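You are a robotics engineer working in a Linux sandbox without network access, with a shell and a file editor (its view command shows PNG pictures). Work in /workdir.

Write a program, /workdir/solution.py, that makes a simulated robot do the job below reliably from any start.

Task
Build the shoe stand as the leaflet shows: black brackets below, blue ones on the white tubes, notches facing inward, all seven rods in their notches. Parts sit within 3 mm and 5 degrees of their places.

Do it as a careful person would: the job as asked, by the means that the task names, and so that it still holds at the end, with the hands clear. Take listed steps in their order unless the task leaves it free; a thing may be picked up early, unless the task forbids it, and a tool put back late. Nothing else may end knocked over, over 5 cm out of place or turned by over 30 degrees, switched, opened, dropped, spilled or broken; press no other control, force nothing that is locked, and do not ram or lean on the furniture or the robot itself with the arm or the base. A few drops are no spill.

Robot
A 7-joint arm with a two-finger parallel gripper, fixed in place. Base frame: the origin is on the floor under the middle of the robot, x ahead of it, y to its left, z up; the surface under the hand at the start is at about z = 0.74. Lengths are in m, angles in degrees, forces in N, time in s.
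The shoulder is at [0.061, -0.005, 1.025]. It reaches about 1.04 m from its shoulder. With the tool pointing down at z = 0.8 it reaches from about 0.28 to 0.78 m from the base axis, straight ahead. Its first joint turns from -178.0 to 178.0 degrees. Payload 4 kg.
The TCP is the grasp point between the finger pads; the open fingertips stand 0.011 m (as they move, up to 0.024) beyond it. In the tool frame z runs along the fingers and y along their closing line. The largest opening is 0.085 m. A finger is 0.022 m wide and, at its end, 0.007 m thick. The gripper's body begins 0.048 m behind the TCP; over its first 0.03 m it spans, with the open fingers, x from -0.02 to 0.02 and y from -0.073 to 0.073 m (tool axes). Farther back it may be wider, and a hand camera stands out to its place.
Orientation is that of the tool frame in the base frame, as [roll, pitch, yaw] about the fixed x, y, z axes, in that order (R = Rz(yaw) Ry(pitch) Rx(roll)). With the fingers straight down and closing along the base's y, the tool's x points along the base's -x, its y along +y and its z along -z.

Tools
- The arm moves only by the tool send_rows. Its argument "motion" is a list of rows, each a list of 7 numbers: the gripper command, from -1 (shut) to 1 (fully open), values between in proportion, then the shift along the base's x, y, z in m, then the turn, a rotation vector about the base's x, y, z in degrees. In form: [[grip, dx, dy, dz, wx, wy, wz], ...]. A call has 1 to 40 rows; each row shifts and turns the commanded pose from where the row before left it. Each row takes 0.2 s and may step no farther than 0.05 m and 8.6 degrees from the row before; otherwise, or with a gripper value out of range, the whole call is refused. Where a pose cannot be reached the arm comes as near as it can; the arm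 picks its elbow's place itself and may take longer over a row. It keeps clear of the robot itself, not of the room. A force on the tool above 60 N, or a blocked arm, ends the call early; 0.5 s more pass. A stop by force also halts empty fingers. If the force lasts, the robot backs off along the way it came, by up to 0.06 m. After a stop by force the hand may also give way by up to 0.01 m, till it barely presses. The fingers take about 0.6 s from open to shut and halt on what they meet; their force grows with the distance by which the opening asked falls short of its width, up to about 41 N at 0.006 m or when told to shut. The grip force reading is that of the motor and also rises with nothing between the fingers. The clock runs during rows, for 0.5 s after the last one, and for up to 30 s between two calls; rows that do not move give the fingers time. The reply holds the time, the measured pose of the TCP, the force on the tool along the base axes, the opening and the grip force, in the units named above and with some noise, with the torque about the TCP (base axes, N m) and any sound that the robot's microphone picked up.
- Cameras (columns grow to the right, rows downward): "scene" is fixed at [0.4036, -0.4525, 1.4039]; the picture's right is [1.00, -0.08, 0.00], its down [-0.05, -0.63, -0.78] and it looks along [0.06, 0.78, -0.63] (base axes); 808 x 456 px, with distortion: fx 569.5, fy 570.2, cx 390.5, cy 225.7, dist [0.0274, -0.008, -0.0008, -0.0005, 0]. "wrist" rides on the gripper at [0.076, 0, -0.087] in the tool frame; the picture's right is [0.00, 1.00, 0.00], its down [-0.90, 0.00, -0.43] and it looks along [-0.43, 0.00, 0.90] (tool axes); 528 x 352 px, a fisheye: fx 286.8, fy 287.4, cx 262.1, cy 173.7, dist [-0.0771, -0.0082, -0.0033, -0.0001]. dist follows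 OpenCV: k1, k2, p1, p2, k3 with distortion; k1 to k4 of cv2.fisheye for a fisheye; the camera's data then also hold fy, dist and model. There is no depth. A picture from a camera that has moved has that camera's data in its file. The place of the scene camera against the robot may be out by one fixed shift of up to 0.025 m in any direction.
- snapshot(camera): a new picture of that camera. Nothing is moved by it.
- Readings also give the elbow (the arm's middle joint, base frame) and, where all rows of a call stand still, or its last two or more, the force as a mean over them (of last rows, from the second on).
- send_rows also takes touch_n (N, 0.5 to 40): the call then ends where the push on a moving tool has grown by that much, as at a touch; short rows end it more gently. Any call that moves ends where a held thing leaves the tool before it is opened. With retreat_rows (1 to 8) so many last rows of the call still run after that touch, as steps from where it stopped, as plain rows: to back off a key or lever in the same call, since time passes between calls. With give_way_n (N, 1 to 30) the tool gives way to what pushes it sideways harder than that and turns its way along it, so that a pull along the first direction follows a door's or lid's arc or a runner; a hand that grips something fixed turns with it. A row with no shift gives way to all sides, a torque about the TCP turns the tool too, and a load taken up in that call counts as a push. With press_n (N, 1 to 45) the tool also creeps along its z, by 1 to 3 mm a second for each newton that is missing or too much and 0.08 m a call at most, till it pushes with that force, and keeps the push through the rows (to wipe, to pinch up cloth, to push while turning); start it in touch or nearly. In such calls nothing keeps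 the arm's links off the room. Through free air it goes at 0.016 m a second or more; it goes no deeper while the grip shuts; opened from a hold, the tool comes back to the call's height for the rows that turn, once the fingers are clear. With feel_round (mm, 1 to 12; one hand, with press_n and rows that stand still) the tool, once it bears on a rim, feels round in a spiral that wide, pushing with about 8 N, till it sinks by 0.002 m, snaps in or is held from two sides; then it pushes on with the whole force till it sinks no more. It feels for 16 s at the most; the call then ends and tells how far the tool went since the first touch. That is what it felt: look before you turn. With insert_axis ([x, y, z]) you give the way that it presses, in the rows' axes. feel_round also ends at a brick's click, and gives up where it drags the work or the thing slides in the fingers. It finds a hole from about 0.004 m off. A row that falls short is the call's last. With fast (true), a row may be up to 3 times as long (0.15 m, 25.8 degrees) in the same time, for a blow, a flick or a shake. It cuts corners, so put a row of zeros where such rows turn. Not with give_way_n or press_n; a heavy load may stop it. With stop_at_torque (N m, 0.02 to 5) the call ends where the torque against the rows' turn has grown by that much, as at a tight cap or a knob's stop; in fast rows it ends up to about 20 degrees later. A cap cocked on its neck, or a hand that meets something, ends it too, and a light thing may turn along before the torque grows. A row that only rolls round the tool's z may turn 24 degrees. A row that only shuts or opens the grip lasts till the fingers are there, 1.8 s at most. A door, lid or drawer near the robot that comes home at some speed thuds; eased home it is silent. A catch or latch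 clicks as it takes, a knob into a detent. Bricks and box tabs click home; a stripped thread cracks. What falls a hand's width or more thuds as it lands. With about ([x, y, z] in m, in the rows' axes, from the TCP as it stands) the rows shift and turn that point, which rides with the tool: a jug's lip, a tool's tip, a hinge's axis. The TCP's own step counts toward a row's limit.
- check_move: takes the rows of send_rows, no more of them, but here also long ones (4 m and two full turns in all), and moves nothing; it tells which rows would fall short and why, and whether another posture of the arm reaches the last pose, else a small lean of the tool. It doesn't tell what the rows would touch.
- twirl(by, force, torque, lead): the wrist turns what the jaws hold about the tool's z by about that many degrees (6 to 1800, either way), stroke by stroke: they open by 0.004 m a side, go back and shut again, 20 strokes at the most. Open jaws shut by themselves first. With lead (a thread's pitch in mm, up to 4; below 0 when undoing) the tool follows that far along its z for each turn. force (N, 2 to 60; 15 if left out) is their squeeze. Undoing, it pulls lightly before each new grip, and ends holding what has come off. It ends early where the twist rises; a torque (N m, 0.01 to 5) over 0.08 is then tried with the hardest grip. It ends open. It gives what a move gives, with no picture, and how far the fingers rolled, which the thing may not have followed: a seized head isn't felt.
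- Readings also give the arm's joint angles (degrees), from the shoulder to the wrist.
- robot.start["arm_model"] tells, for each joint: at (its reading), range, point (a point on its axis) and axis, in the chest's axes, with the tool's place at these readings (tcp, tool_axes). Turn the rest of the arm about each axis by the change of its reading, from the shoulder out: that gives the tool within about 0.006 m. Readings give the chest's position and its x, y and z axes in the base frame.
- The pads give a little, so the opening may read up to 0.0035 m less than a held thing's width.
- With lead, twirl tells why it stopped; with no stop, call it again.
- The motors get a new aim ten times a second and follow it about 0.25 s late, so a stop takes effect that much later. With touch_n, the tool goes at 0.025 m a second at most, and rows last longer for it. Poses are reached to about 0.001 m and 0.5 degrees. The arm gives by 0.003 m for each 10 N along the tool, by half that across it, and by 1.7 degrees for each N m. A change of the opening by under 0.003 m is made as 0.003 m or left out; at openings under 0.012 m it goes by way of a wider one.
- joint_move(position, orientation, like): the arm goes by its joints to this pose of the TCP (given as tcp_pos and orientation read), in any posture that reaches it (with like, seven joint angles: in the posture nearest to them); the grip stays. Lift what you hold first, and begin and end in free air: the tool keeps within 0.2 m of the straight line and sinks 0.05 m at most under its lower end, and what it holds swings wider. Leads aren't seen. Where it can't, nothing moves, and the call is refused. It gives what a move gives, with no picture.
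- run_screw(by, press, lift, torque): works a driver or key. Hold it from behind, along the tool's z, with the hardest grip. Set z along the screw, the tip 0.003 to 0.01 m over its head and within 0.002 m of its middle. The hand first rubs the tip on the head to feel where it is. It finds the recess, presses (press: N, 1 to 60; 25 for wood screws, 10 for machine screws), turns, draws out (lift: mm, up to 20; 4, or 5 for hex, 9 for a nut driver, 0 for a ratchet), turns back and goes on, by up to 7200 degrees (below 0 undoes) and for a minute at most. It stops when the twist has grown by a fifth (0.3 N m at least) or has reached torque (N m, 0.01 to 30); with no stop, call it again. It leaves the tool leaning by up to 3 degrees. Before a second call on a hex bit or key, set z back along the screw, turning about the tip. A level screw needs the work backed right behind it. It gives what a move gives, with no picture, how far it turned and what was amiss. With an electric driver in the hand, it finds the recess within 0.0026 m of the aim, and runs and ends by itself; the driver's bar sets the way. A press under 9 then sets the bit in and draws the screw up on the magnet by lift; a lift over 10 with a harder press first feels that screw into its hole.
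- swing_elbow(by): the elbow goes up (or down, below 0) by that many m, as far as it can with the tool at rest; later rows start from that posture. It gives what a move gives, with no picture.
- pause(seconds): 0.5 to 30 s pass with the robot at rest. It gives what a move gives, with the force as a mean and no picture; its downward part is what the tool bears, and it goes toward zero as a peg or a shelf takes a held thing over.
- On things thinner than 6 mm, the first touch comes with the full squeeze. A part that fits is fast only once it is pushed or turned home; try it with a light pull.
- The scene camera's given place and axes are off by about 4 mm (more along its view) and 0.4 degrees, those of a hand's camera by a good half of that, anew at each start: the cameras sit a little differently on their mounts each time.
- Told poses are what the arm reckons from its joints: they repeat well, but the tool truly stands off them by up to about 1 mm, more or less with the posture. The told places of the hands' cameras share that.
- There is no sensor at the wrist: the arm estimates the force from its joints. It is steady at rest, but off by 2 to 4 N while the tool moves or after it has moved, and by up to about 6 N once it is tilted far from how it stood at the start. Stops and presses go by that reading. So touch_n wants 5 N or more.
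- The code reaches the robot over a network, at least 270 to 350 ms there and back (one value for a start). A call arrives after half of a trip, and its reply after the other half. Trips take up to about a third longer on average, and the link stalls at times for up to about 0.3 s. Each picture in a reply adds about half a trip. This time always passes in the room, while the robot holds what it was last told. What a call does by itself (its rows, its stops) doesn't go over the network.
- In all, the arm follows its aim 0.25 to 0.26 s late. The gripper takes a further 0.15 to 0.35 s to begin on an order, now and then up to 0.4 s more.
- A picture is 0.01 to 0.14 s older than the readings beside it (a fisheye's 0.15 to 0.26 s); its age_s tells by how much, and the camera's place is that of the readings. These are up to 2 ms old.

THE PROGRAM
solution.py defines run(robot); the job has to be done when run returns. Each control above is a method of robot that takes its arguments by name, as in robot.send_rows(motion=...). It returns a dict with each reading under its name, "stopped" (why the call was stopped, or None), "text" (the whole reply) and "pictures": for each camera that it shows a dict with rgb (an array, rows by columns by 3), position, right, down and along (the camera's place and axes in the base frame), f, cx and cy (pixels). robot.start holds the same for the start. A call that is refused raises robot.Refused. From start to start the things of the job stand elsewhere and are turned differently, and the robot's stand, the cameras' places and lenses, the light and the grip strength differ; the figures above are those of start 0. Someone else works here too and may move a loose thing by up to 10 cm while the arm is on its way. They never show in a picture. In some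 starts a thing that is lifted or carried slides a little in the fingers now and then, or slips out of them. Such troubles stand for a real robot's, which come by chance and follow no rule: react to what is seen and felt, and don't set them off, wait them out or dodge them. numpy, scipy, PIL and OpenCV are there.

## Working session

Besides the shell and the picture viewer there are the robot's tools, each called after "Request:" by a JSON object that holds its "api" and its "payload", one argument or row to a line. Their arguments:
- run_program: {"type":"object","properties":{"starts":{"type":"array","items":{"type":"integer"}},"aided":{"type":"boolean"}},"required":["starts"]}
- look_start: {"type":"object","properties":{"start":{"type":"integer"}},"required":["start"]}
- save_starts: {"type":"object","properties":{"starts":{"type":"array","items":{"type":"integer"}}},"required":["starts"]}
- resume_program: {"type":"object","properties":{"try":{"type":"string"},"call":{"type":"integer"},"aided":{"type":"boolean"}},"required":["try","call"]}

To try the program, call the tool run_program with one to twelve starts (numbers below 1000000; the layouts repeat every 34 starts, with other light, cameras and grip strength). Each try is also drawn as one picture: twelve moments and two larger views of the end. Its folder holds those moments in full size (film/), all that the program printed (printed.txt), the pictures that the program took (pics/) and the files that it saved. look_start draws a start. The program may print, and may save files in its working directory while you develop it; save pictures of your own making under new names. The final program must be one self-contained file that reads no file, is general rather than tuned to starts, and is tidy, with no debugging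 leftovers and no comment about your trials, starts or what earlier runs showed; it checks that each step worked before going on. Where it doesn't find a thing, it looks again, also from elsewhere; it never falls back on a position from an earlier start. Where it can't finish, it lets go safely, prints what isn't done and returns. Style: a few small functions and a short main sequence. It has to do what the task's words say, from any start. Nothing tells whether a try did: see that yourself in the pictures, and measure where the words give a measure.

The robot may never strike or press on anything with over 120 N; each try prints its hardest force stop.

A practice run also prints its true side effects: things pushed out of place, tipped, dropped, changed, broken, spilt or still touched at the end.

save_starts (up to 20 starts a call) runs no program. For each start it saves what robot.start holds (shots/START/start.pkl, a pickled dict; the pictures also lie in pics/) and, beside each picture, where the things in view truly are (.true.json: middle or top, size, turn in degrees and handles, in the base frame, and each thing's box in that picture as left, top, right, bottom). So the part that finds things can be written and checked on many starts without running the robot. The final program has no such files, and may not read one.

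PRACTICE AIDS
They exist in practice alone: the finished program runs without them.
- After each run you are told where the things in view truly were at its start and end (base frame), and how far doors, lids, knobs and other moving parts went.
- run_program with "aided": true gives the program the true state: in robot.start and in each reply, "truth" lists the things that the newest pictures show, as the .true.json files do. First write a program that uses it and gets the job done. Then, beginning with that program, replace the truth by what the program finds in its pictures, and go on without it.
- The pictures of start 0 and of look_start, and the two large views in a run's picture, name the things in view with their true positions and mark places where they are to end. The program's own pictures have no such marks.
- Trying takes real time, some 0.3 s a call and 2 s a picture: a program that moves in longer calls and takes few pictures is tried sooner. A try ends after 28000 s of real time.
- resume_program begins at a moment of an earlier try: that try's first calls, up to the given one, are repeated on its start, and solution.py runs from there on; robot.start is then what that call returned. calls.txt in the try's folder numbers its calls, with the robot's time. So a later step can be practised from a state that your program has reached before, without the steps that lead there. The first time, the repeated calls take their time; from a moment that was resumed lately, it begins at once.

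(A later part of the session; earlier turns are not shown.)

```bash
cd /workdir; ls; wc -l src/*.py; cat src/d_job.py
```

```text
dev
pics
runs
shots
solution.py
src
start0
v
  205 src/a_shapes.py
  268 src/b_vision.py
  122 src/c_arm.py
  548 src/d_job.py
 1143 total


# ---------------------------------------------------------------- the parts and how to hold them

KIT = {'black': 2, 'blue': 2, 'rod': 7, 'tube': 4}
SURE = {'black': 0.24, 'blue': 0.24, 'rod': 0.26, 'tube': 0.22}
# How far to search round a part's last pose, as shifts and turns along its own axes.
SPREADS = {**dict.fromkeys(('rod', 'tube'), ([0.7, 0.7, 0.5, 0.3, 0.3, 0], [3, 3, 4, 1.5, 1.5, 0], [10, 10, 4, 4, 4, 0])),
           **dict.fromkeys(NOTCHES, ([1, 1, 1, 0.6, 0.6, 0.6], [5, 5, 4, 2, 10, 2]))}
HOVER = 55
MAKESHIFT = 20  # grips that cost this much serve only to bring a fallen part to a rest
Grip = collections.namedtuple('Grip', 'cost tool opening width')


def bracket_grips():
    """By the beam's sides; for a fallen bracket by the end of a sleeve, or by the beam's top and bottom."""
    for side, lean, y in itertools.product((90, -90), (20, 10, 0, -10, -20, 35), (0, -30, 30)):
        yield Grip(abs(lean - 20) / 15 + abs(y) / 8, tool(0, y, 12, side, lean), 33, 21)
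    for turn, flip in itertools.product((0, 180), repeat=2):
        for y, lean, (over, z) in itertools.product((-90, 90), (60, 45, 75, 30), ((0, 18), (180, 11))):
            x = min(0, 10.3 - 22 * np.cos(np.radians(lean)))
            yield Grip(MAKESHIFT + abs(lean - 60) / 15, pose(yaw=turn, pitch=over) @ by_tips(x, y, z, 0, lean) @ pose(yaw=flip), 35, 23)
        for y, lean in itertools.product((0, -30, 30, -55, 55), (0, 20)):
            yield Grip(MAKESHIFT + abs(y) / 15, pose(0, 0, 3.7, turn, 90) @ by_tips(0, y, -8, 90 + flip, lean), 37, 25)


def rod_grips():
    for lean, reach, z, opening in itertools.product((20, 0, 45, -45), (14, 10, 4.8), (0, -30, 30, -70, 70, -105, 105), (24, 18)):
        yield Grip(abs(lean - 20) / 10 + (14 - reach) / 3 + (z / 25) ** 2 + (24 - opening) / 3,
                   pose(z=z, pitch=90) @ by_tips(0, 0, -reach, 0, lean), opening, 12)


def tube_grips():
    """From above; for a fallen tube from the side, leaning so that it can be stood up."""
    for opening in (30, 20):
        for z, lean in itertools.product((60, 45), (20, 35, 0)):
            yield Grip((60 - z) / 8 + (30 - opening) / 10 + abs(lean - 20) / 10, tool(0, 0, z, 0, lean), opening, 13)
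        for z, lean, flip in itertools.product((45, 55, 20, -10), (30, 45, 18, 0), (0, 180)):
            yield Grip(MAKESHIFT + abs(z - 45) / 20 + (30 - opening) / 10 + abs(lean - 30) / 15,
                       pose(z=z, pitch=90) @ by_tips(0, 0, -5.2, 0, lean) @ pose(yaw=flip), opening, 13)


GRIPS = {kind: sorted(grips(), key=lambda grip: grip.cost) for kind, grips in
         {'black': bracket_grips, 'blue': bracket_grips, 'rod': rod_grips, 'tube': tube_grips}.items()}


def alike(kind, T):
    """The poses in which a part looks and fits the same, each with a cost for using it."""
    if kind in NOTCHES:
        return [(0, T)]
    if abs(T[2, 2]) > 0.95:
        return [(0, frame(T[:3, 3], T[:3, 2] * T[2, 2], pose(yaw=yaw)[:3, 0])) for yaw in range(0, 360, 30)]
    return [(abs(spin) / 10, frame(T[:3, 3], T[:3, 2] * end, UP) @ pose(yaw=spin)) for end in (1, -1) for spin in (0, -20, 20, -40, 40)]


def attitudes(middle, along):
    """The ways in which a bracket may lie along a line."""
    return [frame(middle, along, UP + 1e-3) @ pose(yaw=spin) @ pose(roll=end) for spin in range(0, 360, 45) for end in (90, -90)]


def offset(kind, A, B):
    """Distance and angle between two poses of a part."""
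    turn = angle(A[:3, 2], B[:3, 2])
    turn = max(turn, angle(A[:3, 0], B[:3, 0])) if kind in NOTCHES else min(turn, 180 - turn)
    return np.array([norm((A - B)[:3, 3]), turn])


def sits(kind, T, seat):
    """Whether a part at pose T is in the seat; a rod may lie anywhere along it."""
    if kind == 'rod':
        return norm((inv(seat) @ T)[:2, 3]) < 3 and offset(kind, T, seat)[0] < 45 and offset(kind, T, seat)[1] < 2
    return all(offset(kind, T, seat) < (5 if kind == 'tube' else 2.7, 3))


class Part:
    def __init__(self, kind, T):
        self.kind, self.shape, self.pose = kind, SHAPES[kind], T

    def sits_at(self, T):
        return sits(self.kind, self.pose, T)

    def fallen(self):
        """Whether the part is tilted otherwise than it is to be in the stand."""
        tilt = angle(self.pose[:3, 2], UP)
        return {'rod': abs(tilt - 90), 'tube': min(tilt, 180 - tilt)}.get(self.kind, tilt) > 4


# ---------------------------------------------------------------- what is where

class Bench:
    """The board, the pan and the parts as they were last seen; also the sightings and grips that came to nothing."""

    def __init__(self, board):
        self.board, self.pan, self.parts, self.mirages, self.bad_grips = board, board, [], [], []

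    def things(self, *but):
        return [(FITTINGS, self.board), (PAN, self.pan)] + [(part.shape, part.pose) for part in self.parts if part not in but]

    def at(self, kind, T):
        return next((part for part in self.parts if part.kind == kind and part.sits_at(T)), None)

    def steps(self):
        return [(kind, self.pan @ T) for kind, T in STEPS]

    def undone(self):
        return [step for step in self.steps() if not self.at(*step)]

    def built(self):
        return [part for step in self.steps() if (part := self.at(*step))]

    def loose(self):
        built = self.built()
        return [part for part in self.parts if part not in built]

    def over_pan(self, shape, T):
        return np.all(abs(apply(inv(self.pan) @ T, shape.skin)[:, :2] - (0, 35)) < (170, 115), 1).any()

    def slots(self, kind):
        return [self.board @ T for T in {'rod': RACK, 'tube': HOLDERS}.get(kind, [])]

    def seats(self, kind):
        """The poses that hold a part of this kind exactly: in the stand, the rack or the holders."""
        return self.slots(kind) + [T for k, T in self.steps() if k == kind]

    def settle(self, part):
        """Takes a part that was seen in a seat to be exactly in it, but for a rod's play along its length."""
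        for seat in filter(part.sits_at, self.seats(part.kind)):
            if part.kind not in NOTCHES:
                play = (inv(seat) @ part.pose)[2, 3] * (part.kind == 'rod')
                seat = frame(seat[:3, 3] + play * seat[:3, 2], seat[:3, 2] * (seat[:3, 2] @ part.pose[:3, 2]), part.pose[:3, 0])
            part.pose = seat

    def follow_pan(self, views, *but):
        """Updates the pan's pose, and with it that of the parts built onto it."""
        built = [part for part in self.built() if part not in but]
        stand = Group([(PAN, np.eye(4))] + [(part.shape, inv(self.pan) @ part.pose) for part in built])
        others = [thing for thing in self.things(*built) if thing[0] is not PAN]
        spreads = [0.2, 0.2, 0.7, 0, 0, 0.05], [3, 3, 0.7, 0, 0, 1], [50, 50, 0.7, 0, 0, 8]
        T, quality, _ = track(stand, self.pan, views, spreads, others)
        if quality < 0.15:
            raise Mishap('the base pan is not to be seen')
        T[2, 3] = self.pan[2, 3]
        if norm((T - self.pan)[:3, 3]) > 0.7 or angle(T[:3, 0], self.pan[:3, 0]) > 0.25:
            for part in built:
                part.pose = T @ inv(self.pan) @ part.pose
            self.pan = T

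    def seated(self, kind, T):
        return any(sits(kind, T, seat) for seat in self.seats(kind))

    def has_room(self, kind, T, *but):
        """Whether a part could be at this pose without passing through the table, the leaflet, the pan or a part."""
        shape = SHAPES[kind]
        spine = apply(T, np.outer(np.linspace(-1, 1, 30), (shape.half - 4) * shape.axis))
        solids = [thing for thing in self.things(*but) if thing[0] is not FITTINGS] + [(GROUND, self.board)]
        least = min(other.distance(apply(inv(S), spine)).min() for other, S in solids)
        return self.seated(kind, T) or min(least, *LEAFLET.distance(apply(inv(self.board), T[:3, 3]))) > 1

    def recheck(self, part, views):
        """Updates a part's pose from the views, or forgets the part if it is not there; tells whether it is.

        It takes a much better fit to believe that a part has left a seat."""
        kind, starts, things = part.kind, [part.pose], self.things(part)
        if kind in NOTCHES:
            starts += attitudes(*part.pose[:3, [3, 1]].T) if part.fallen() else [part.pose @ pose(yaw=180)]
        first, *others = (fit(part.shape, T, views, spread, things) for T in starts for spread in SPREADS[kind])
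        bar = 1.18 * first.quality * self.seated(kind, first.pose)
        others = [other for other in others if self.seated(kind, other.pose)
                  or other.quality > bar and self.has_room(kind, other.pose, part)]
        part.pose, quality, _ = unless_beaten([first, *others])
        if kind == 'rod' and part not in self.built():
            part.pose, quality, _ = fit(part.shape, slide_rod(part.pose, views, things), views, SPREADS[kind][0], things)
        self.settle(part)
        if quality < SURE[kind] * (0.7 if part in self.built() else 1):
            self.parts.remove(part)
        return part in self.parts

    def sightings(self, kind, views):
        """Fits for a part of this kind that is not known yet: in the empty seats, then anywhere."""
        shape, things = SHAPES[kind], self.things()
        for T in self.seats(kind):
            if not self.at(kind, T):
                yield fit(shape, T, views, [0.7, 0.7, 15 if kind == 'rod' else 0.5, 0.2, 0.2, 0], things)
        search = Search(kind, views, self.board, self.pan, things)
        for middle, along in search.lines():
            near = sorted(views, key=lambda view: norm(view.pose[:3, 3] - middle) / 200
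                          - view.shows(middle + np.outer([-60, 0, 60], along)).sum())[:4]
            if kind in NOTCHES:
                T = best_of(fit(shape, T, near, [5, 6, 5, 2, 12, 2], things) for T in attitudes(middle, along)).pose
                found = fit(shape, T, views, [2, 2, 2, 1, 3, 1], things)
            else:
                T = fit(shape, frame(middle, along, UP + 1e-3), near, [3, 2, 8, 1, 1.5, 0], things).pose
                found = fit(shape, T, views, [2, 1, 20, 0.5, 1, 0], things)
            if (search.backs(found.pose[:3, 3], found.pose[:3, :3] @ shape.axis) and self.has_room(kind, found.pose)
                    and not any(all(offset(kind, found.pose, T) < 8) for T in self.mirages)):
                yield found

    def find(self, kind, views):
        """Adds one more part of this kind if the views show one; tells whether they did."""
        fits = []
        for found in self.sightings(kind, views):
            if found.quality > SURE[kind]:
                fits.append(found)
            if found.quality > 1.25 * SURE[kind]:
                break
        if fits:
            self.parts.append(Part(kind, best_of(fits).pose))
        return bool(fits) and self.recheck(self.parts[-1], views)

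    def take_stock(self, views):
        """Checks the known parts and searches for the others; tells whether all are found.

        A part that a later step covers cannot have moved, but for a blue bracket: the tubes have play enough to lean."""
        self.follow_pan(views)
        for part in sorted(self.parts, key=lambda part: -part.pose[2, 3]):
            if part.kind == 'blue' or part in self.loose() or not above(self, part.shape, part.pose, part, *self.loose()):
                self.recheck(part, views)
        for kind in ('rod', 'tube', 'blue', 'black'):
            while sum(part.kind == kind for part in self.parts) < KIT[kind] and self.find(kind, views):
                pass
        return len(self.parts) == len(STEPS)


# ---------------------------------------------------------------- ways and grips that keep clear

def gap(bench, shape, poses, *but):
    """The least distance (20 at most) between a shape in any of these poses and everything else."""
    cloud, gaps = np.vstack([apply(T, other.skin) for other, T in bench.things(*but)]), [20]
    low, high = shape.skin.min(0)[:, None] - 20, shape.skin.max(0)[:, None] + 20
    for T in poses:
        points, skin = apply(inv(T), cloud).T.copy(), apply(inv(bench.board) @ T, shape.skin)
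        gaps.append(shape.distance(points.T[np.all((points > low) & (points < high), 0)]).min(initial=20))
        gaps.append(LEAFLET.distance(skin[skin[:, 1] > 160]).min(initial=20))
        skin = skin[skin[:, 2] < 30]
        gaps.append(GROUND.distance(skin).min(initial=20))
        gaps.append(PAN.distance(apply(inv(bench.pan) @ bench.board, skin)).min(initial=20))
    return min(gaps)


def overlap(shape, T, part):
    """How deep a shape at this pose and a part reach into each other."""
    between = inv(part.pose) @ T
    return -min(0, part.shape.distance(apply(between, shape.skin)).min(), shape.distance(apply(inv(between), part.shape.skin)).min())


def above(bench, shape, T, *but):
    """The parts that keep a shape at this pose from going straight up or coming straight down."""
    return [other for other in bench.parts if other not in but
            and any(overlap(shape, raised(T, z), other) > 3 + (z < 30 and overlap(shape, T, other)) for z in range(8, 200, 8))]


def way_out(bench, part):
    """The shift along its length after which a part can go straight up; None if there is none."""
    along = part.pose[:3, :3] @ part.shape.axis
    for by in (0, 18, -18, 32, -32) if part.fallen() else (0,):
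        T = pose(*(by * along)) @ part.pose
        if by * along[2] > -1 and not above(bench, part.shape, T, part) and all(
                overlap(part.shape, T, other) < 3 + overlap(part.shape, part.pose, other) for other in bench.parts):
            return pose(*(by * along))


def route(bench, A, B, opening, load=None):
    """Corners of the lowest clear way from tool pose A to B; load is a carried shape with its pose in the hand."""
    def clearance(poses, sag):
        carried = gap(bench, load[0], [raised(T @ load[1], -by) for T in poses for by in {0, sag}]) if load else 20
        return min(carried, gap(bench, hand(opening), poses))
    need, ways = min(0, clearance([A, B], 0)) - 3, []
    for z in max(A[2, 3], B[2, 3]) + np.arange(0, 301, 25):
        corners = [within_reach(raised(T, z - T[2, 3])) for T in (A, B)] + [B]
        up, across, down = (glide(a, b, 25) for a, b in zip([A, *corners], corners))
        if clearance(up[-1:] + across, 15) > 12 and clearance(up + down, 0) > need:
            ways.append((min(posture(T)[1] for T in up + across + down), corners))
            if ways[-1][0] > -0.15:
                break
    if not ways:
        raise Mishap('there is no clear way')
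    return max(ways, key=lambda way: way[0])[1]


def strain(bench, T, opening, part):
    """How awkward it is for the hand to come down to this pose; inf where it can't."""
    joints, room = posture(T)
    least_room = min(room, posture(raised(T, HOVER))[1])
    if least_room < 0 or T[2, 2] > -0.2 or abs(T[2, 1]) > 0.7 or gap(bench, hand(opening), [T], part) < -1:
        return np.inf
    clearance = gap(bench, hand(opening), [backed(T, by) for by in (4, 14, 26, 40, 55, 80, 110)], part)
    failures = sum(all(offset('black', T, bad) < 10) for bad in bench.bad_grips)
    stretch = 3 * max(0, 0.7 - least_room) + 0.1 * max(0, 2 - room) + abs(joints[6]) / 100
    return np.inf if clearance < -1 else max(0, 5 - clearance) + stretch + 3 * failures


def plan(bench, part, goals, limit):
    """The best grip under a cost limit that serves both where the part is and at one of the goals; or None.

    It comes with the part's pose at either end."""
    def hold(grip, places):
        return min(((strain(bench, S @ grip.tool, grip.opening, part) + cost + rank / 20, S) for rank, T in enumerate(places)
                    for cost, S in alike(part.kind, T)), key=lambda option: option[0], default=(np.inf, None))
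    least, choice = np.inf, None
    for grip in [] if way_out(bench, part) is None else GRIPS[part.kind]:
        if grip.cost >= min(limit, least):
            break
        here, start = hold(grip, [part.pose])
        if grip.cost + here / 2 < least:
            there, goal = hold(grip, goals)
            if grip.cost + (here + there) / 2 < least:
                least, choice = grip.cost + (here + there) / 2, (grip, start, goal)
    return choice


def rests(bench, part):
    """Lists of free places to set a part down, nearest first: ready for the stand, then lying in the open."""
    def vacant(T):
        return offset(part.kind, part.pose, T)[0] > 20 and not above(bench, part.shape, raised(T, -25), part)

    def open_ground(attitudes):
        spots = [bench.board @ pose(x, y, 6, yaw) @ T for T in attitudes
                 for x in (-80, 70, 220, 275, 330, 385) for y in (-125, -55) for yaw in range(0, 360, 45)]
        spots = (T for T in sorted(spots, key=lambda T: offset(part.kind, part.pose, T)[0])
                 if np.all(abs(apply(inv(bench.board) @ T, part.shape.skin))[:, :2] < (443, 163))
                 and all(other is part or norm((T - other.pose)[:3, 3]) > 140 for other in bench.parts if other.fallen())
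                 and not bench.over_pan(part.shape, T) and gap(bench, part.shape, [raised(T, 20)], part) > 19 and vacant(T))
        return list(itertools.islice(spots, 40))
    if part.kind in NOTCHES:
        yield open_ground([pose(z=28)])
        yield open_ground([pose(z=11.7, pitch=side) for side in (90, -90)])
    else:
        yield list(filter(vacant, bench.slots(part.kind)))
        yield open_ground([pose(z=6.2, roll=90)])


# ---------------------------------------------------------------- the work

def look_from(arm, board, x, y, z, heading=90):
    """A picture from high over a point of the board."""
    arm.unwind()
    arm.move(within_reach(board @ tool(x, y, z, heading, 22)), slack=80)
    arm.raise_elbow()
    return arm.look()


def find_board(arm):
    """The board's exact pose; the wrist camera is calibrated on it."""
    arm.rise(300)
    for azimuth in (None, 0, 40, -40, 20, -20):
        view = arm.look('scene') if azimuth is None else look_from(arm, pose(z=TABLE_Z, yaw=azimuth), 430, 0, 320, 0)
        board, quality, _ = fit(BOARD, spot_board(view)[0], [view], [10, 10, 8, 0.3, 0.3, 1.5])
        if quality < 0.22:
            continue
        views = [look_from(arm, pose(*board[:2, 3], TABLE_Z, bearing(board[:, 0])), 0, 0, 300)]
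        board, quality, _ = fit(BOARD, spot_board(views[0])[0], views, [6, 6, 1, 0, 0, 1.5])
        if quality > 0.25:
            board = pose(*board[:2, 3], TABLE_Z, bearing(board[:, 0]))
            spots = (0, 30, 215, 0), (260, -10, 250, 70), (0, 0, 215, 90), (0, 30, 215, 180), (-270, -50, 250, 110)
            board, arm.mount = calibrate(BOARD, board, views + [look_from(arm, board, *spot) for spot in spots])
            return board
    raise Mishap('the board was not found')


def survey(arm, bench):
    """Looks over the whole table, from further places while a part is missing."""
    arm.rise(285)
    arm.jaws(85)
    views = []
    for spots in (((-290, -50), (-140, -120), (0, -20), (170, -130), (280, -10), (370, -110)),
                  ((450, 20), (180, 60), (0, -150), (-180, 50), (-450, -120))):
        views += [look_from(arm, bench.board, x, y, 285, 90 - x / 12) for x, y in spots]
        if bench.take_stock(views):
            return


def lookout(bench, T, opening):
    """A pose above the tool pose T and, if there is room, beside it: its picture gives the depth."""
    hover, shape = backed(T, HOVER), hand(opening)
    spots = [within_reach(backed(T, 120) @ pose(y=aside)) for aside in (60, -60, 0)]
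    return next((spot for spot in spots if posture(spot)[1] > 0
                 and gap(bench, shape, glide(hover, spot, 15)) > min(12, gap(bench, shape, [hover]) - 1)), spots[-1])


def approach(arm, bench, part, grip):
    """Comes over the part, looking at it twice on the way down; tells whether it lies as was thought."""
    arm.unwind()
    arm.opening, planned = grip.opening, part.pose
    arm.move(*route(bench, arm.pose, lookout(bench, planned @ grip.tool, grip.opening), round(max(arm.opening, arm.width))))
    arm.raise_elbow()
    views = [arm.look()]
    arm.move(backed(planned @ grip.tool, HOVER))
    if not bench.recheck(part, views + [arm.look()]):
        bench.mirages.append(planned)
        raise Mishap(f'the {part.kind} is not where it was')
    return all(offset(part.kind, part.pose, planned) < (6, 5)) and way_out(bench, part) is not None


def pick(arm, bench, part, grip):
    """Grips the part and lifts it; returns its pose in the hand."""
    T, deeper, shift = part.pose @ grip.tool, 3 * (grip.cost >= MAKESHIFT), way_out(bench, part)
    arm.move(backed(T, HOVER - 10))
    bench.parts.remove(part)
    bench.bad_grips.append(T)
    if arm.feel_down(raised(T, -deeper)) > 5 + deeper:
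        raise Mishap(f'the fingers met something beside the {part.kind}')
    arm.jaws(0)
    if abs(arm.width - grip.width) > 3.5:
        raise Mishap(f'the fingers missed the {part.kind}')
    bench.bad_grips.pop()
    miss = inv(arm.pose) @ T
    held = pose(miss[0, 3], 0, miss[2, 3], pitch=np.degrees(miss[0, 2])) @ inv(grip.tool)  # the pads square up the rest
    arm.move(shift @ arm.pose, raised(shift @ arm.pose, HOVER), step=15)
    return held


def in_hand(arm, part, held):
    """The part's pose in the hand, in case it has slid; only a bracket's shows well enough."""
    if arm.width < 6:
        raise Mishap(f'the {part.kind} slipped out')
    if part.kind not in NOTCHES:
        return held
    axes = frame(arm.pose[:3, 3], UP, np.cross(UP, arm.pose[:3, 1]))
    spreads = [0.5, 0.2, 0.5, 0.1, 0.2, 0.1], [1.5, 0.2, 6, 0.1, 3, 0.1], [3, 0.2, 15, 0.1, 8, 0.1]
    T, quality, _ = track(part.shape, arm.pose @ held, [arm.look()], spreads, axes=axes)
    return inv(arm.pose) @ T if quality > SURE[part.kind] else held


def place(arm, bench, part, held, goal):
    """Carries the held part to the goal and lowers it, a little to either side if it meets a rim.

    A part that has slid down in the fingers stops early too, but by less than a rim is high."""
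    arm.move(*route(bench, arm.pose, raised(goal @ inv(held), HOVER), round(arm.width), (part.shape, held)))
    rim = 12 if part.kind == 'rod' else 20
    for aside in (0, 4, -4, 0, 8, -8):
        held = in_hand(arm, part, held)
        T = goal @ inv(held)
        T = pose(*(aside * frame(T[:3, 3], UP, T[:3, 1])[:3, 1])) @ T
        arm.move(raised(T, max(HOVER, arm.pose[2, 3] - T[2, 3])))
        short = arm.feel_down(raised(T, -15)) - 15
        if arm.width < 6:
            raise Mishap(f'the {part.kind} slipped out')
        if -12 < short < rim:
            part.pose = goal
            return
        rim = max(rim, short - 15)
        arm.move(raised(T, max(HOVER, short + 35)), step=15)
        if short < 0:
            break
    raise Mishap(f'the {part.kind} would not go in')


def release(arm, bench, part, grip):
    """Opens the fingers, draws back and sees how the part sits."""
    arm.jaws(grip.opening)
    bench.parts.append(part)
    T = arm.pose
    arm.move(backed(T, HOVER), step=20)
    views = [arm.look()]
    arm.move(lookout(bench, T, grip.opening))
    views.append(arm.look())
    if bench.over_pan(part.shape, part.pose):
        bench.follow_pan(views, part)
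    if not bench.recheck(part, views):
        raise Mishap(f'the {part.kind} is not where it was put')


def transfer(arm, bench, part, goals, limit=np.inf):
    """Moves a part to one of the goals, or back to where it was; tells whether there was a grip to try it with."""
    choice = plan(bench, part, goals, limit)
    if not choice:
        return False
    grip, part.pose, goal = choice
    if approach(arm, bench, part, grip):
        held = pick(arm, bench, part, grip)
        try:
            place(arm, bench, part, held, goal)
        except Mishap:
            if arm.width > 6:
                bench.bad_grips.append(goal @ grip.tool)
                place(arm, bench, part, held, part.pose)
                release(arm, bench, part, grip)
            raise
        release(arm, bench, part, grip)
    return True


def tidy(arm, bench, parts):
    """Brings one of these parts to a rest; if none can be taken, then one that lies on them or hems the first one in."""
    def nearness(other):
        skin = apply(other.pose, other.shape.skin) - parts[0].pose[:3, 3]
        return norm(np.minimum(skin, (np.inf, np.inf, 0)), axis=1).min()
    queue = list(parts)
    for part in parts:
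        queue += above(bench, part.shape, part.pose, *queue)
    queue += sorted((other for other in bench.parts if other not in queue and nearness(other) < 160), key=nearness)
    for part in queue:
        if any(transfer(arm, bench, part, places) for places in rests(bench, part)):
            return
        queue += above(bench, part.shape, part.pose, *queue)
    raise Mishap(f'the {parts[0].kind} cannot be taken')


def advance(arm, bench):
    """Does the next step, or first clears away a part that has fallen or is in the way."""
    kind, goal = bench.undone()[0]
    astray = [part for part in bench.loose() if part.fallen() or bench.over_pan(part.shape, part.pose)]
    astray += [part for part in above(bench, SHAPES[kind], goal) if part not in astray]
    ready = sorted((part for part in bench.loose() if part.kind == kind), key=lambda part: (
        any(map(part.sits_at, bench.slots(kind))), offset(kind, part.pose, goal) @ (1, kind in NOTCHES)))
    if not astray and not ready:
        raise Mishap(f'a {kind} is missing')
    if astray or not any(transfer(arm, bench, part, [goal], MAKESHIFT) for part in ready):
        tidy(arm, bench, astray or ready)


def let_go(arm):
    """Sets down whatever the fingers still hold, and draws the hand back."""
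    if arm.opening == 0 and arm.width > 6:
        arm.feel_down(raised(arm.pose, TABLE_Z + 25 - arm.pose[2, 3]))
    if arm.opening == 0:
        arm.jaws(arm.width + 12)
    arm.send(glide(arm.pose, backed(arm.pose, HOVER), 20))


def build(arm, bench):
    """Takes the leaflet's steps in order; looks over the table anew after each mishap and at the end."""
    setbacks, fewest = 0, len(STEPS)
    while setbacks < 8:
        try:
            survey(arm, bench)
            if not bench.undone():
                return
            for _ in range(len(STEPS) + 5):
                if bench.undone():
                    advance(arm, bench)
        except Mishap as mishap:
            print(f'Looking again: {mishap}')
            let_go(arm)
        setbacks = 0 if len(bench.undone()) < fewest else setbacks + 1
        fewest = min(fewest, len(bench.undone()))


def run(robot):
    arm, bench = Arm(robot), Bench(np.eye(4))
    try:
        bench = Bench(find_board(arm))
        build(arm, bench)
    except (Mishap, robot.Refused) as reason:
        print(f'Stopped: {reason}')
        let_go(arm)
    undone = [kind for kind, _ in bench.undone()]
    print(f'Not done: {", ".join(undone)}' if undone else 'The shoe stand is built.')
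```

```bash
cd /workdir; cat src/c_arm.py; cat dev/build.sh
```

```text
# ---------------------------------------------------------------- the arm

SHOULDER = np.array([60, 0, 1025.0])
UPPER_ARM, FOREARM, WRIST_TO_TCP = 420.8, 314.3, 309.5
DOWN = pose(roll=180)


def tool(x, y, z, heading, lean):
    """A tool pose: the camera is on the heading's side, and the fingers lean that way from straight down."""
    return pose(x, y, z, heading, -lean) @ DOWN


def by_tips(x, y, z, heading, lean):
    """The tool pose that has the fingertips' lowest corner at this point."""
    return tool(x, y, z, heading, lean) @ pose(11 * np.sign(lean), 0, -24)


def backed(T, by):
    """The tool pose drawn back as nearly upward as it can be with something between the open fingers."""
    way = UP - T[2, 1] * T[:3, 1]
    return pose(*(by * way / norm(way))) @ T


def posture(T):
    """Joint angles for a tool pose with the elbow up, and the room left to the limits (below 0: out of reach)."""
    wrist = T[:3, 3] - WRIST_TO_TCP * T[:3, 2] - SHOULDER
    d = norm(wrist)
    bend = np.arccos(np.clip((d * d - UPPER_ARM ** 2 - FOREARM ** 2) / (2 * UPPER_ARM * FOREARM), -1, 1))
    q1, q4 = bearing(wrist), np.degrees(bend)
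    q2 = np.degrees(np.arccos(wrist[2] / d)) - bearing([UPPER_ARM + FOREARM * np.cos(bend), FOREARM * np.sin(bend)])
    R = pose(yaw=q1, pitch=q2 + q4)[:3, :3].T @ T[:3, :3]
    q5, q6, q7 = -bearing(R[:, 2]), np.degrees(np.arccos(np.clip(R[2, 2], -1, 1))), -bearing([R[2, 0], -R[2, 1]])
    room = min((722 - d) / 50, (d - 255) / 50, (norm((wrist + SHOULDER)[:2]) - 230) / 50,
               (165 - abs(q7)) / 30, (114 - q6) / 15, (q6 - 5) / 15, (165 - abs(q5)) / 30)
    return [q1, q2, 0, q4, q5, q6, q7], room


def within_reach(T):
    """The pose, moved toward or away from the robot as little as the arm needs."""
    outward = np.append((T[:3, 3] - SHOULDER)[:2], 0)
    options = (pose(*(by * outward / norm(outward))) @ T for by in sorted(range(-160, 161, 20), key=abs))
    return next((option for option in options if posture(option)[1] > 0), T)


def glide(A, B, step=40):
    """Poses from A (left out) to B along a straight line, turning the way round that the last joint allows."""
    def numbers(T):
        axis, q = np.cross(-UP, T[:3, 2]), posture(T)[0]
        swing = axis / (norm(axis) + 1e-12) * angle(-UP, T[:3, 2])
        heading = bearing(Rotation.from_rotvec(-swing, degrees=True).apply(T[:3, 0]))
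        return np.r_[T[:3, 3], swing, q[0] + q[6] + wrap(heading - q[0] - q[6])]
    a, b = numbers(A), numbers(B)
    n = int(max(norm((b - a)[:3]) / step, (norm((b - a)[3:6]) + abs((b - a)[6])) / 8)) + 1
    return [nudge(c[:6]) @ pose(yaw=c[6]) @ DOWN for c in np.linspace(a, b, n + 1)[1:]]


class Arm:
    def __init__(self, robot):
        self.robot, self.readings, self.mount, self.opening = robot, robot.start, np.eye(4), 85

    @property
    def pose(self):
        return tool_pose(self.readings)

    @property
    def width(self):
        return self.readings['width'] * 1000

    def look(self, camera='wrist'):
        data = self.robot.snapshot(camera=camera)['pictures'][camera]
        return View(data, self.readings, self.mount if camera == 'wrist' else np.eye(4))

    def send(self, poses, **options):
        """Runs through the poses; tells why the arm stopped early, if it did."""
        rows = [[self.opening / 42.5 - 1, *(B - A)[:3, 3] / 1000,
                 *Rotation.from_matrix(B[:3, :3] @ A[:3, :3].T).as_rotvec(degrees=True)]
                for A, B in zip([self.pose, *poses], poses)]
        for i in range(0, len(rows), 40):
            self.readings = self.robot.send_rows(motion=np.array(rows[i:i + 40]).tolist(), **options)
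            if self.readings['stopped']:
                return self.readings['stopped']

    def move(self, *corners, step=40, slack=8):
        """Goes by straight lines through free air, giving the elbow time to clear the robot's mast."""
        for T in corners:
            stopped = None
            for _ in range(5):
                if np.abs(self.pose - T).max(0) @ [50, 50, 50, 1] > 0.3:
                    stopped = self.send(glide(self.pose, T, step))
                if not stopped or "robot's body" not in stopped:
                    break
            if stopped or norm((self.pose - T)[:3, 3]) > slack:
                raise Mishap(stopped or 'the arm fell short')

    def rise(self, height):
        """Goes up to this height over the table, unless it is higher already."""
        self.move(within_reach(raised(self.pose, max(0, TABLE_Z + height - self.pose[2, 3]))), slack=80)

    def feel_down(self, T):
        """Goes gently to the pose or to the first touch; tells how far above the pose it ended."""
        self.send(glide(self.pose, T, 4), touch_n=8)
        return self.pose[2, 3] - T[2, 3]

    def jaws(self, opening):
        self.opening = opening
        self.send([self.pose])

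    def raise_elbow(self):
        sag = SHOULDER[2] + UPPER_ARM * np.cos(np.radians(posture(self.pose)[0][1])) - 1000 * self.readings['elbow'][2]
        if sag > 50:
            self.readings = self.robot.swing_elbow(by=float(sag) / 1000)

    def unwind(self):
        """Takes up the plain posture again, high over the table, if the upper arm has wound itself round."""
        if abs(self.readings['joint angles'][2]) > 80:
            self.rise(330)
            self.move(pose(yaw=bearing(self.pose[:3, 3])) @ tool(510, 0, TABLE_Z + 330, 0, 22), slack=80)
            with contextlib.suppress(self.robot.Refused):
                self.readings = self.robot.joint_move(position=self.readings['tcp_pos'], orientation=self.readings['orientation'],
                                                      like=[float(q) for q in posture(self.pose)[0]])
#!/bin/bash
cd /workdir
if [ "$1" = final ]; then cat src/?_*.py > solution.py; else cat src/?_*.py dev/tail.py $1 > solution.py; fi
python -c "import ast;ast.parse(open('solution.py').read())" && wc -l solution.py
```

```bash
cd /workdir; cat src/a_shapes.py; cat dev/tail.py; cat dev/sum.sh; cat dev/t7.py
```

```text
"""Builds the shoe stand. Lengths are in mm, angles in degrees, poses are 4 x 4 matrices."""
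import collections
import contextlib
import functools
import itertools

import cv2
import numpy as np
from numpy.linalg import inv, norm
from scipy.spatial.transform import Rotation


class Mishap(Exception):
    """A step did not go as planned."""


# ---------------------------------------------------------------- geometry

UP = np.array([0, 0, 1.0])


def pose(x=0, y=0, z=0, yaw=0, pitch=0, roll=0):
    T = np.eye(4)
    T[:3, :3] = Rotation.from_euler('xyz', [roll, pitch, yaw], degrees=True).as_matrix()
    T[:3, 3] = x, y, z
    return T


def nudge(d):
    """Poses from rows of shift and rotation vector."""
    T = np.zeros(d.shape[:-1] + (4, 4))
    T[..., :3, :3] = Rotation.from_rotvec(d[..., 3:], degrees=True).as_matrix()
    T[..., :3, 3], T[..., 3, 3] = d[..., :3], 1
    return T


def apply(T, points):
    return points @ np.swapaxes(T[..., :3, :3], -1, -2) + T[..., None, :3, 3]


def wrap(angle):
    return (angle + 180) % 360 - 180


def bearing(v):
    return np.degrees(np.arctan2(v[1], v[0]))


def angle(a, b):
    return np.degrees(np.arctan2(norm(np.cross(a, b)), np.dot(a, b)))


def raised(T, by):
    return pose(z=by) @ T


def frame(origin, z, x):
    """The pose with this z axis and an x axis as near as can be to the given one."""
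    z = z / norm(z)
    y = np.cross(z, x) / norm(np.cross(z, x))
    return np.vstack([np.c_[np.cross(y, z), y, z, origin], [0, 0, 0, 1]])


def box(x0, x1, y0, y1, z0, z1):
    return [(x0 + x1) / 2, (y0 + y1) / 2, (z0 + z1) / 2, abs(x1 - x0) / 2, abs(y1 - y0) / 2, abs(z1 - z0) / 2, 0]


def cylinder(x, y, radius, z0, z1):
    return [x, y, (z0 + z1) / 2, radius, radius, (z1 - z0) / 2, 1]


class Shape:
    """A union of boxes and upright cylinders.

    Marks are cylinders whose ends only show as circles; gleam is the half-angle of a shiny cylinder's highlight."""

    def __init__(self, solids, marks=(), step=3.0, gleam=0):
        self.solids, self.step, self.gleam = np.array(solids, float), step, gleam
        self.centres, self.halves, self.round = self.solids[:, :3], self.solids[:, 3:6], self.solids[:, 6] > 0
        points, along, a, b = map(np.vstack, zip(*[e for s in self.solids for e in self.corners(s)]))
        sharp = np.all([self.distance(points + 0.4 * d) > 0 for d in (a - b, b - a, a + b)], 0)
        lines = [np.stack([points, along, a, b], 1)[sharp]] + [np.stack(e, 1) for s in marks for e in self.corners(np.array(s))]
        self.edges = np.vstack(lines)
        ring = [[0, 0, 0]] + [[np.cos(t), np.sin(t), 0] for t in np.arange(6) * np.pi / 3]
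        ribs = [c + h * out + self.spread(h[2]) * UP for c, h in zip(self.centres[self.round], self.halves[self.round]) for out in ring]
        self.skin = np.vstack([points[sharp], *ribs])
        size = np.abs(self.skin).max(0)
        self.half, self.axis = size.max(), np.eye(3)[size.argmax()]

    def spread(self, half):
        n = max(1, round(2 * half / self.step))
        return ((np.arange(n)[:, None] + 0.5) / n * 2 - 1) * half

    def corners(self, solid):
        """Points on each edge of a solid, with the edge's direction and the normals of its two faces."""
        centre, half, axes = solid[:3], solid[3:6], np.eye(3)
        if solid[6]:
            t = np.linspace(0, 2 * np.pi, 24, endpoint=False)
            out = np.c_[np.cos(t), np.sin(t), 0 * t]
            for up in (axes[2], -axes[2]):
                yield np.broadcast_arrays(centre + (out + up) * half, np.cross(out, up), out, up)
            return
        for k, i, j in itertools.product(range(3), (-1, 1), (-1, 1)):
            a, b = i * axes[k - 1], j * axes[k - 2]
            yield np.broadcast_arrays(centre + (a + b) * half + self.spread(half[k]) * axes[k], axes[k], a, b)

    def outline(self, eye):
        """Rows for the edges that show from the eye: point, direction, and the way to the brighter side if known."""
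        sight = eye - self.edges[:, 0]
        facing = np.einsum('ijk,ik->ji', self.edges[:, 2:], sight).max(0) > 0.1 * norm(sight, axis=1)
        rows = [(self.edges[facing, :3] * [[1], [1], [0]]).reshape(-1, 9)]
        for centre, half in zip(self.centres[self.round], self.halves[self.round]):
            to_eye = (eye - centre)[:2]
            rim = np.arccos(min(1, half[0] / norm(to_eye)))
            for turn in (rim, -rim, self.gleam, -self.gleam)[:4 if self.gleam else 2]:
                out = pose(yaw=bearing(to_eye) + np.degrees(turn))[:3, 0]
                points = centre + half * out + self.spread(half[2]) * UP
                brighter = np.cross(out, UP) * np.sign(turn) * (abs(turn) == self.gleam)
                rows.append(np.hstack(np.broadcast_arrays(points, UP, brighter)))
        rows = np.vstack(rows)
        return rows[~self.hides(rows[:, :3], eye)].reshape(-1, 3, 3)

    def distance(self, points):
        """How far each point lies outside the shape; below 0 inside."""
        q = np.abs(points.T.copy()[:, None] - self.centres.T[..., None])
        q[0, self.round], q[1, self.round] = np.hypot(*q[:2, self.round]), 0
        q -= self.halves.T[..., None]
        return (norm(np.maximum(q, 0), axis=0) + np.minimum(q.max(0), 0)).min(0)

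    def hides(self, points, eye):
        """For which points the shape is in the way of the eye."""
        start, ray = points.T.copy()[:, None] - self.centres.T[..., None], (eye - points).T.copy()[:, None] + 1e-9
        half, flat = self.halves.T[..., None] - 0.1, (ray[:2] ** 2).sum(0)
        middle, spread = -start / ray, half / abs(ray)
        nearest = -(start * ray)[:2].sum(0) / flat
        root = np.sqrt(np.maximum(0, nearest ** 2 - ((start[:2] ** 2).sum(0) - half[0] ** 2) / flat))
        root[~self.round] = np.inf
        enter, leave = np.maximum((middle - spread).max(0), nearest - root), np.minimum((middle + spread).min(0), nearest + root)
        return ((np.maximum(enter, 0) < leave) & (leave < 1)).any(0)


class Group:
    """Shapes, each with its pose, that move as one."""

    def __init__(self, things):
        self.things = things

    def outline(self, eye):
        eyes = [apply(inv(T), eye)[0] for _, T in self.things]
        rows = np.vstack([shape.outline(own) @ T[:3, :3].T + np.outer([1, 0, 0], T[:3, 3])
                          for (shape, T), own in zip(self.things, eyes)])
        for (shape, T), own in zip(self.things, eyes):
            rows = rows[~shape.hides(apply(inv(T), rows[:, 0]), own)]
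        return rows


def bracket(notches):
    """Origin in the middle, y along the beam, z up; the notches open toward +x."""
    ends = [-80] + [y + side * 9 for y in notches for side in (-1, 1)] + [80]
    teeth = [box(-7.5, 10.5, y0, y1, 2, 16) for y0, y1 in zip(ends[::2], ends[1::2])]
    beam = [box(-10.5, 10.5, -80, 80, -9, 2), box(-10.5, -7.5, -80, 80, 2, 16.5)]
    return Shape([cylinder(0, y, 11.75, -28, 28) for y in (-90, 90)] + teeth + beam,
                 marks=[cylinder(0, y, 6.8, -27, 27) for y in (-90, 90)])


@functools.cache
def hand(opening):
    """The gripper, its camera and the wrist in the tool frame."""
    w, tip = opening / 2, min(24, 24 - (opening - 40) * 0.28)
    finger = [(11, w, w + 8, tip - 38, tip), (13, w + 5, w + 14, tip - 48, tip - 17),
              (19, w + 1, w + 25, tip - 62, tip - 40), (19, 12, 68, -80, tip - 58)]
    fingers = [box(-x, x, s * y0, s * y1, z0, z1) for x, y0, y1, z0, z1 in finger for s in (-1, 1)]
    return Shape(fingers + [box(-22, 22, -40, 40, -80, -56), cylinder(0, 0, 47, -350, -78),
                            box(-65, 0, -30, 30, -140, -100), box(40, 98, -22, 22, -125, -92)], step=10)


NOTCHES = {'black': (-52, 0, 52), 'blue': (-60, -20, 20, 60)}
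SHAPES = {'black': bracket(NOTCHES['black']), 'blue': bracket(NOTCHES['blue']),
          'rod': Shape([cylinder(0, 0, 6, -148, 148)], [cylinder(0, 0, 5.2, -149, 149)], step=6, gleam=0.55),
          'tube': Shape([cylinder(0, 0, 6.5, -74, 74)], [cylinder(0, 0, 5.7, -75, 75)], step=4)}
ROD_SIDES = Shape([cylinder(0, 0, 6, -149, 149)], step=2, gleam=0.55)
ROD_SIDES.edges = ROD_SIDES.edges[:0]

# The kit's board: origin on the table under its middle, x toward the brackets, y away from the robot.
# The base pan lies loose on it and has the same frame until it is moved.
TABLE_Z = 740
PEGS = [(-145, 125), (-145, -55), (145, -55), (145, 125)]
RACK = [pose(-220 - 32 * i, 0, 22, 90, -90) for i in range(7)]
HOLDERS = [pose(228 + 56 * i, 125, 81) for i in range(4)]
MAT = box(-445, 445, -165, 165, 0, 5.5)
PAN = Shape([box(-168, 168, -78, 148, 5, 10)] + [cylinder(x, y, 6, 10, 29) for x, y in PEGS]
            + [box(-170, 170, y, y + 3, 5, 18) for y in (-80, 147)] + [box(x, x + 3, -80, 150, 5, 18) for x in (-170, 167)],
            [cylinder(x, y, 4, 33.9, 34) for x, y in PEGS], step=6)
BOARD = Shape([MAT, *PAN.solids], [cylinder(x, y, 4, 33.9, 34) for x, y in PEGS], step=10)
FITTINGS = Shape([box(-436, -196, y - 7, y + 7, 5, 25) for y in (-100, 100)]
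                 + [cylinder(*T[:2, 3], 12, 5, 30) for T in HOLDERS], step=5)
GROUND = Shape([MAT, box(-900, 900, -260, 700, -50, 0)], step=100)
LEAFLET = Shape([box(-320, 300, 180 + 0.3 * z, 500, z, z + 60) for z in range(0, 300, 60)], step=100)

# The leaflet's steps in their order, in the pan's frame.
STEPS = ([('black', pose(-145, 35, 38)), ('black', pose(145, 35, 38, 180))]
         + [('rod', pose(0, 35 + y, 46, 180, -90)) for y in NOTCHES['black'][::-1]]
         + [('tube', pose(x, y, 115)) for x, y in PEGS]
         + [('blue', pose(-145, 35, 192)), ('blue', pose(145, 35, 192, 180))]
         + [('rod', pose(0, 35 + y, 200, 180, -90)) for y in NOTCHES['blue'][::-1]])


# ======================= dev harness (not part of the final program) =======================
import pickle as _pk, time as _time, traceback as _tb
_out = open('log.txt', 'w')
_st = {'board': np.eye(4), 'calls': [], 'arm': None, 'bench': None}
np.set_printoptions(precision=1, suppress=True, linewidth=200)
def _log(*a): print(f"[{len(_st['calls'])} t{_st.get('t', 0):.0f} c{_time.process_time():.0f}]", *a, file=_out, flush=True)
def _six(T): return np.r_[T[:3, 3], Rotation.from_matrix(T[:3, :3]).as_rotvec(degrees=True)]
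def _loc(T, kind=None):
    L = inv(_st['board']) @ T
    if kind in ('rod', 'tube'): return f'{L[:3, 3]} ax{np.array([bearing(L[:, 2]), angle(L[:3, 2], UP)])}'
    return f'{L[:3, 3]} rpy{Rotation.from_matrix(L[:3, :3]).as_euler("xyz", degrees=True)}'
DROP = 0
_rng = np.random.default_rng()
def _drop(robot, kw):
    """dev only: lets the held thing fall at a random row of its carry"""
    rows = kw['motion']
    if rows[0][0] > -0.99 or len(rows) == 1 and not any(np.abs(rows[0][1:]) > 1e-3):
        _st['fuse'] = int(_rng.integers(1, 26)) if _rng.random() < DROP else 10 ** 6
    elif len(kw) == 1 and _st.get('width', 0) > 0.006:
        if _st['fuse'] < len(rows):
            k, _st['fuse'] = _st['fuse'], 10 ** 6
            robot.send_rows(motion=rows[:k] + [[(_st['width'] * 1000 + 7) / 42.5 - 1] + r[1:] for r in rows[k:k + 3]])
            r = robot.send_rows(motion=[[-1, 0, 0, 0, 0, 0, 0]])
            _log('DROP at', _loc(tool_pose(r))); _st['width'] = r['width']
            r['stopped'] = 'the held thing left the tool (dev)'
            return r
        _st['fuse'] -= len(rows)
    r = robot.send_rows(**kw); _st['width'] = r['width']
    return r
class _Proxy:
    def __init__(s, robot): s._r = robot; s.start = robot.start; s.Refused = robot.Refused
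    def __getattr__(s, name):
        def call(**kw):
            r = _drop(s._r, kw) if name == 'send_rows' else getattr(s._r, name)(**kw)
            _st['calls'].append((name, kw, r)); _st['t'] = r.get('time_s', _st.get('t', 0))
            if r.get('truth') is not None: _st['truth'] = r['truth']
            if name in ('joint_move', 'swing_elbow'): _log(name, r['joint angles'])
            if name == 'send_rows' and (r['stopped'] or len(kw) > 1 or 'reach' in r['text']):
                extra = [l for l in r['text'].split('\n') if l.split(':')[0] not in ('time_s', 'tcp_pos', 'orientation', 'ft_force', 'wrist_torque', 'width', 'grasp_force', 'joint angles', 'elbow', 'chest position', 'chest axes', "joints allow a turn about the tool's z of")]
                _log('   rows', len(kw['motion']), [k for k in kw if k != 'motion'], (inv(_st['board']) @ tool_pose(r))[:3, 3], 'F', r['ft_force'], 'w', r['width'], ' '.join(extra)[:230].replace('the force on the tool changed by as much as was asked', 'touch'))
            return r
        return call
_fit = fit
def fit(shape, T, views, spread, things=(), axes=None):
    res = F, q, sup = _fit(shape, T, views, spread, things, axes)
    kind = next((k for k, s in SHAPES.items() if s is shape), 'board' if shape is BOARD else 'pan')
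    A = T if axes is None else axes
    _log('      fit', kind, len(views), 'v', _loc(F, kind), 'moved', _six(inv(A) @ F @ inv(T) @ A), f'q {q:.2f} s {sup:.0f}', 'HAND' if axes is not None else '')
    return res
def _trace(name, before=None, after=None):
    f = globals()[name]
    def g(*a, **k):
        _log(name, before(*a, **k) if before else '')
        try: r = f(*a, **k)
        except Mishap as e:
            _log('MISHAP in', name, e); raise
        if after: _log(name, '->', after(r, *a, **k))
        return r
    globals()[name] = g
def _board(r, arm):
    _st['board'] = r; return f'{_six(r)} mount {_six(arm.mount).round(2).tolist()}'
_NAMES = {'lower bracket': 'black', 'upper bracket': 'blue', 'shelf rod': 'rod', 'upright tube': 'tube'}
def _truths(since):
    seen = {}
    for name, kw, r in _st['calls'][since:]:
        for x in (r.get('truth') or []) if name == 'snapshot' else []:
            if x['name'] in _NAMES: seen[(x['name'], *np.round(x['centre'], 3))] = x
    return [(_NAMES[x['name']], np.multiply(x['centre'], 1000), x) for x in seen.values()]
def _tr(c, x): return f"true {apply(inv(_st['board']), c)[0]} yaw {wrap(x['yaw'] - bearing(_st['board'][:, 0])):.0f} tilt {x['tilt']}"
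def _stock(r, arm, bench):
    _st['bench'] = bench; out = f'{len(bench.parts)} parts, undone {len(bench.undone())} pan {_loc(bench.pan)}'
    truths = _truths(_st['survey0'])
    for p in bench.parts:
        near = min([t for t in truths if t[0] == p.kind], key=lambda t: norm(t[1] - p.pose[:3, 3]), default=None)
        off = near and norm(near[1] - p.pose[:3, 3]) > 4
        if off or p in bench.loose() and (p.fallen() or bench.over_pan(p.shape, p.pose)):
            out += f"\n     {'OFF' if off else 'stray'} {p.kind} {_loc(p.pose, p.kind)} {_tr(*near[1:]) if near else ''}"
    for k, c, x in truths:
        if not any(p.kind == k and norm(c - p.pose[:3, 3]) < 25 for p in bench.parts): out += f'\n     MISSED {k} {_tr(c, x)}'
    return out
def _s0(arm, bench):
    _st['survey0'] = len(_st['calls']); return ''
_trace('find_board', None, _board)
_trace('survey', _s0, _stock)
_trace('pick', lambda arm, bench, part, grip: f'{part.kind} {_loc(part.pose, part.kind)} cost {grip.cost:.1f} tool {_loc(part.pose @ grip.tool)}')
_trace('release', None, lambda r, arm, bench, part, grip: f'{part.kind} {_loc(part.pose, part.kind)} pan {_loc(bench.pan)} undone {len(bench.undone())}')
_trace('place', lambda arm, bench, part, held, goal: f'{part.kind} {_loc(goal, part.kind)} w {arm.width:.1f} tool {_loc(goal @ inv(held))}')
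_trace('tidy', lambda arm, bench, parts: [p.kind for p in parts])
_print = print
def print(*a, **k):
    if k or not str(a[0]).startswith('Looking again'): _print(*a, **k)
_run = run
def run(robot):
    try: _run(_Proxy(robot))
    except Exception:
        _log(_tb.format_exc()); print(_tb.format_exc()[-150:])
    _log('END'); _pk.dump((robot.start, _st['calls']), open('calls.pkl', 'wb'))
#!/bin/bash
# short story of each run of a batch: sum.sh NNN [width] [lines]
for d in /workdir/runs/$1*; do echo "== $(basename $d) $(tail -1 $d/log.txt | cut -c1-24) $(tail -1 $d/printed.txt | cut -c1-60)"
grep -E "MISHAP|DROP|^     (OFF|stray|MISSED)|tidy \[|Error" $d/log.txt | grep -v "(dev)" | sed -E 's/ +/ /g; s/ t[0-9]+ c[0-9]+//; s/; the commanded pose.*//' | awk '{k=$0; sub(/MISHAP in [a-z]+/,"",k); if (k!=p) print; p=k}' | cut -c1-${2:-130} | head -${3:-14}; done
from t import *
# planning only, on true layouts; optional stray
def sim_transfer(arm, bench, part, goals, limit=np.inf):
    ch = plan(bench, part, goals, limit)
    if not ch: return False
    grip, part.pose, goal = ch
    A, Z = part.pose @ grip.tool, goal @ grip.tool; B = bench.board; z = 0
    try:
        route(bench, arm['cur'], lookout(bench, A, grip.opening), grip.opening)
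        bench.parts.remove(part)
        z = route(bench, raised(A, 55), raised(Z, 55), grip.width, (part.shape, inv(grip.tool)))[0][2, 3] - 740
    except Mishap: arm['out'].append('NOROUTE')
    if part not in bench.parts: bench.parts.append(part)
    h = lambda T: f"{round(bearing((inv(B) @ T)[:, 0]))}/{round(angle(T[:3, 2], -UP))}"
    arm['out'].append(f"{part.kind[:3]} c{grip.cost:.1f}" + (f" {h(A)}>{h(Z)} z{z:.0f}" if arm.get('v') else '') + (f" to {(inv(B) @ goal)[:3, 3].round()}" if limit > 100 else ''))
    part.pose = goal; arm['cur'] = lookout(bench, Z, grip.opening)
    return True
core.transfer = sim_transfer
def layout(n):
    s, tr = shot(n); B = true_board(tr); bench = Bench(B)
    bench.parts = [Part(k, T) for k, T in true_parts(tr) if k in NOTCHES] + [Part('rod', B @ T) for T in RACK] + [Part('tube', B @ T) for T in HOLDERS]
    return bench
def play(bench, v=False, upto=0):
    arm = {'cur': bench.board @ tool(300, -110, 285, 70, 22), 'out': [], 'v': v}; t = time.time()
    try:
        for _ in range(30):
            if len(bench.undone()) > upto: advance(arm, bench)
    except Mishap as e: arm['out'].append(f'MISHAP {e}')
    return f"{time.time() - t:.0f}s " + ' | '.join(arm['out'])
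if __name__ == '__main__':
    for n in map(int, sys.argv[1:]): print(n, play(layout(n), True))
```

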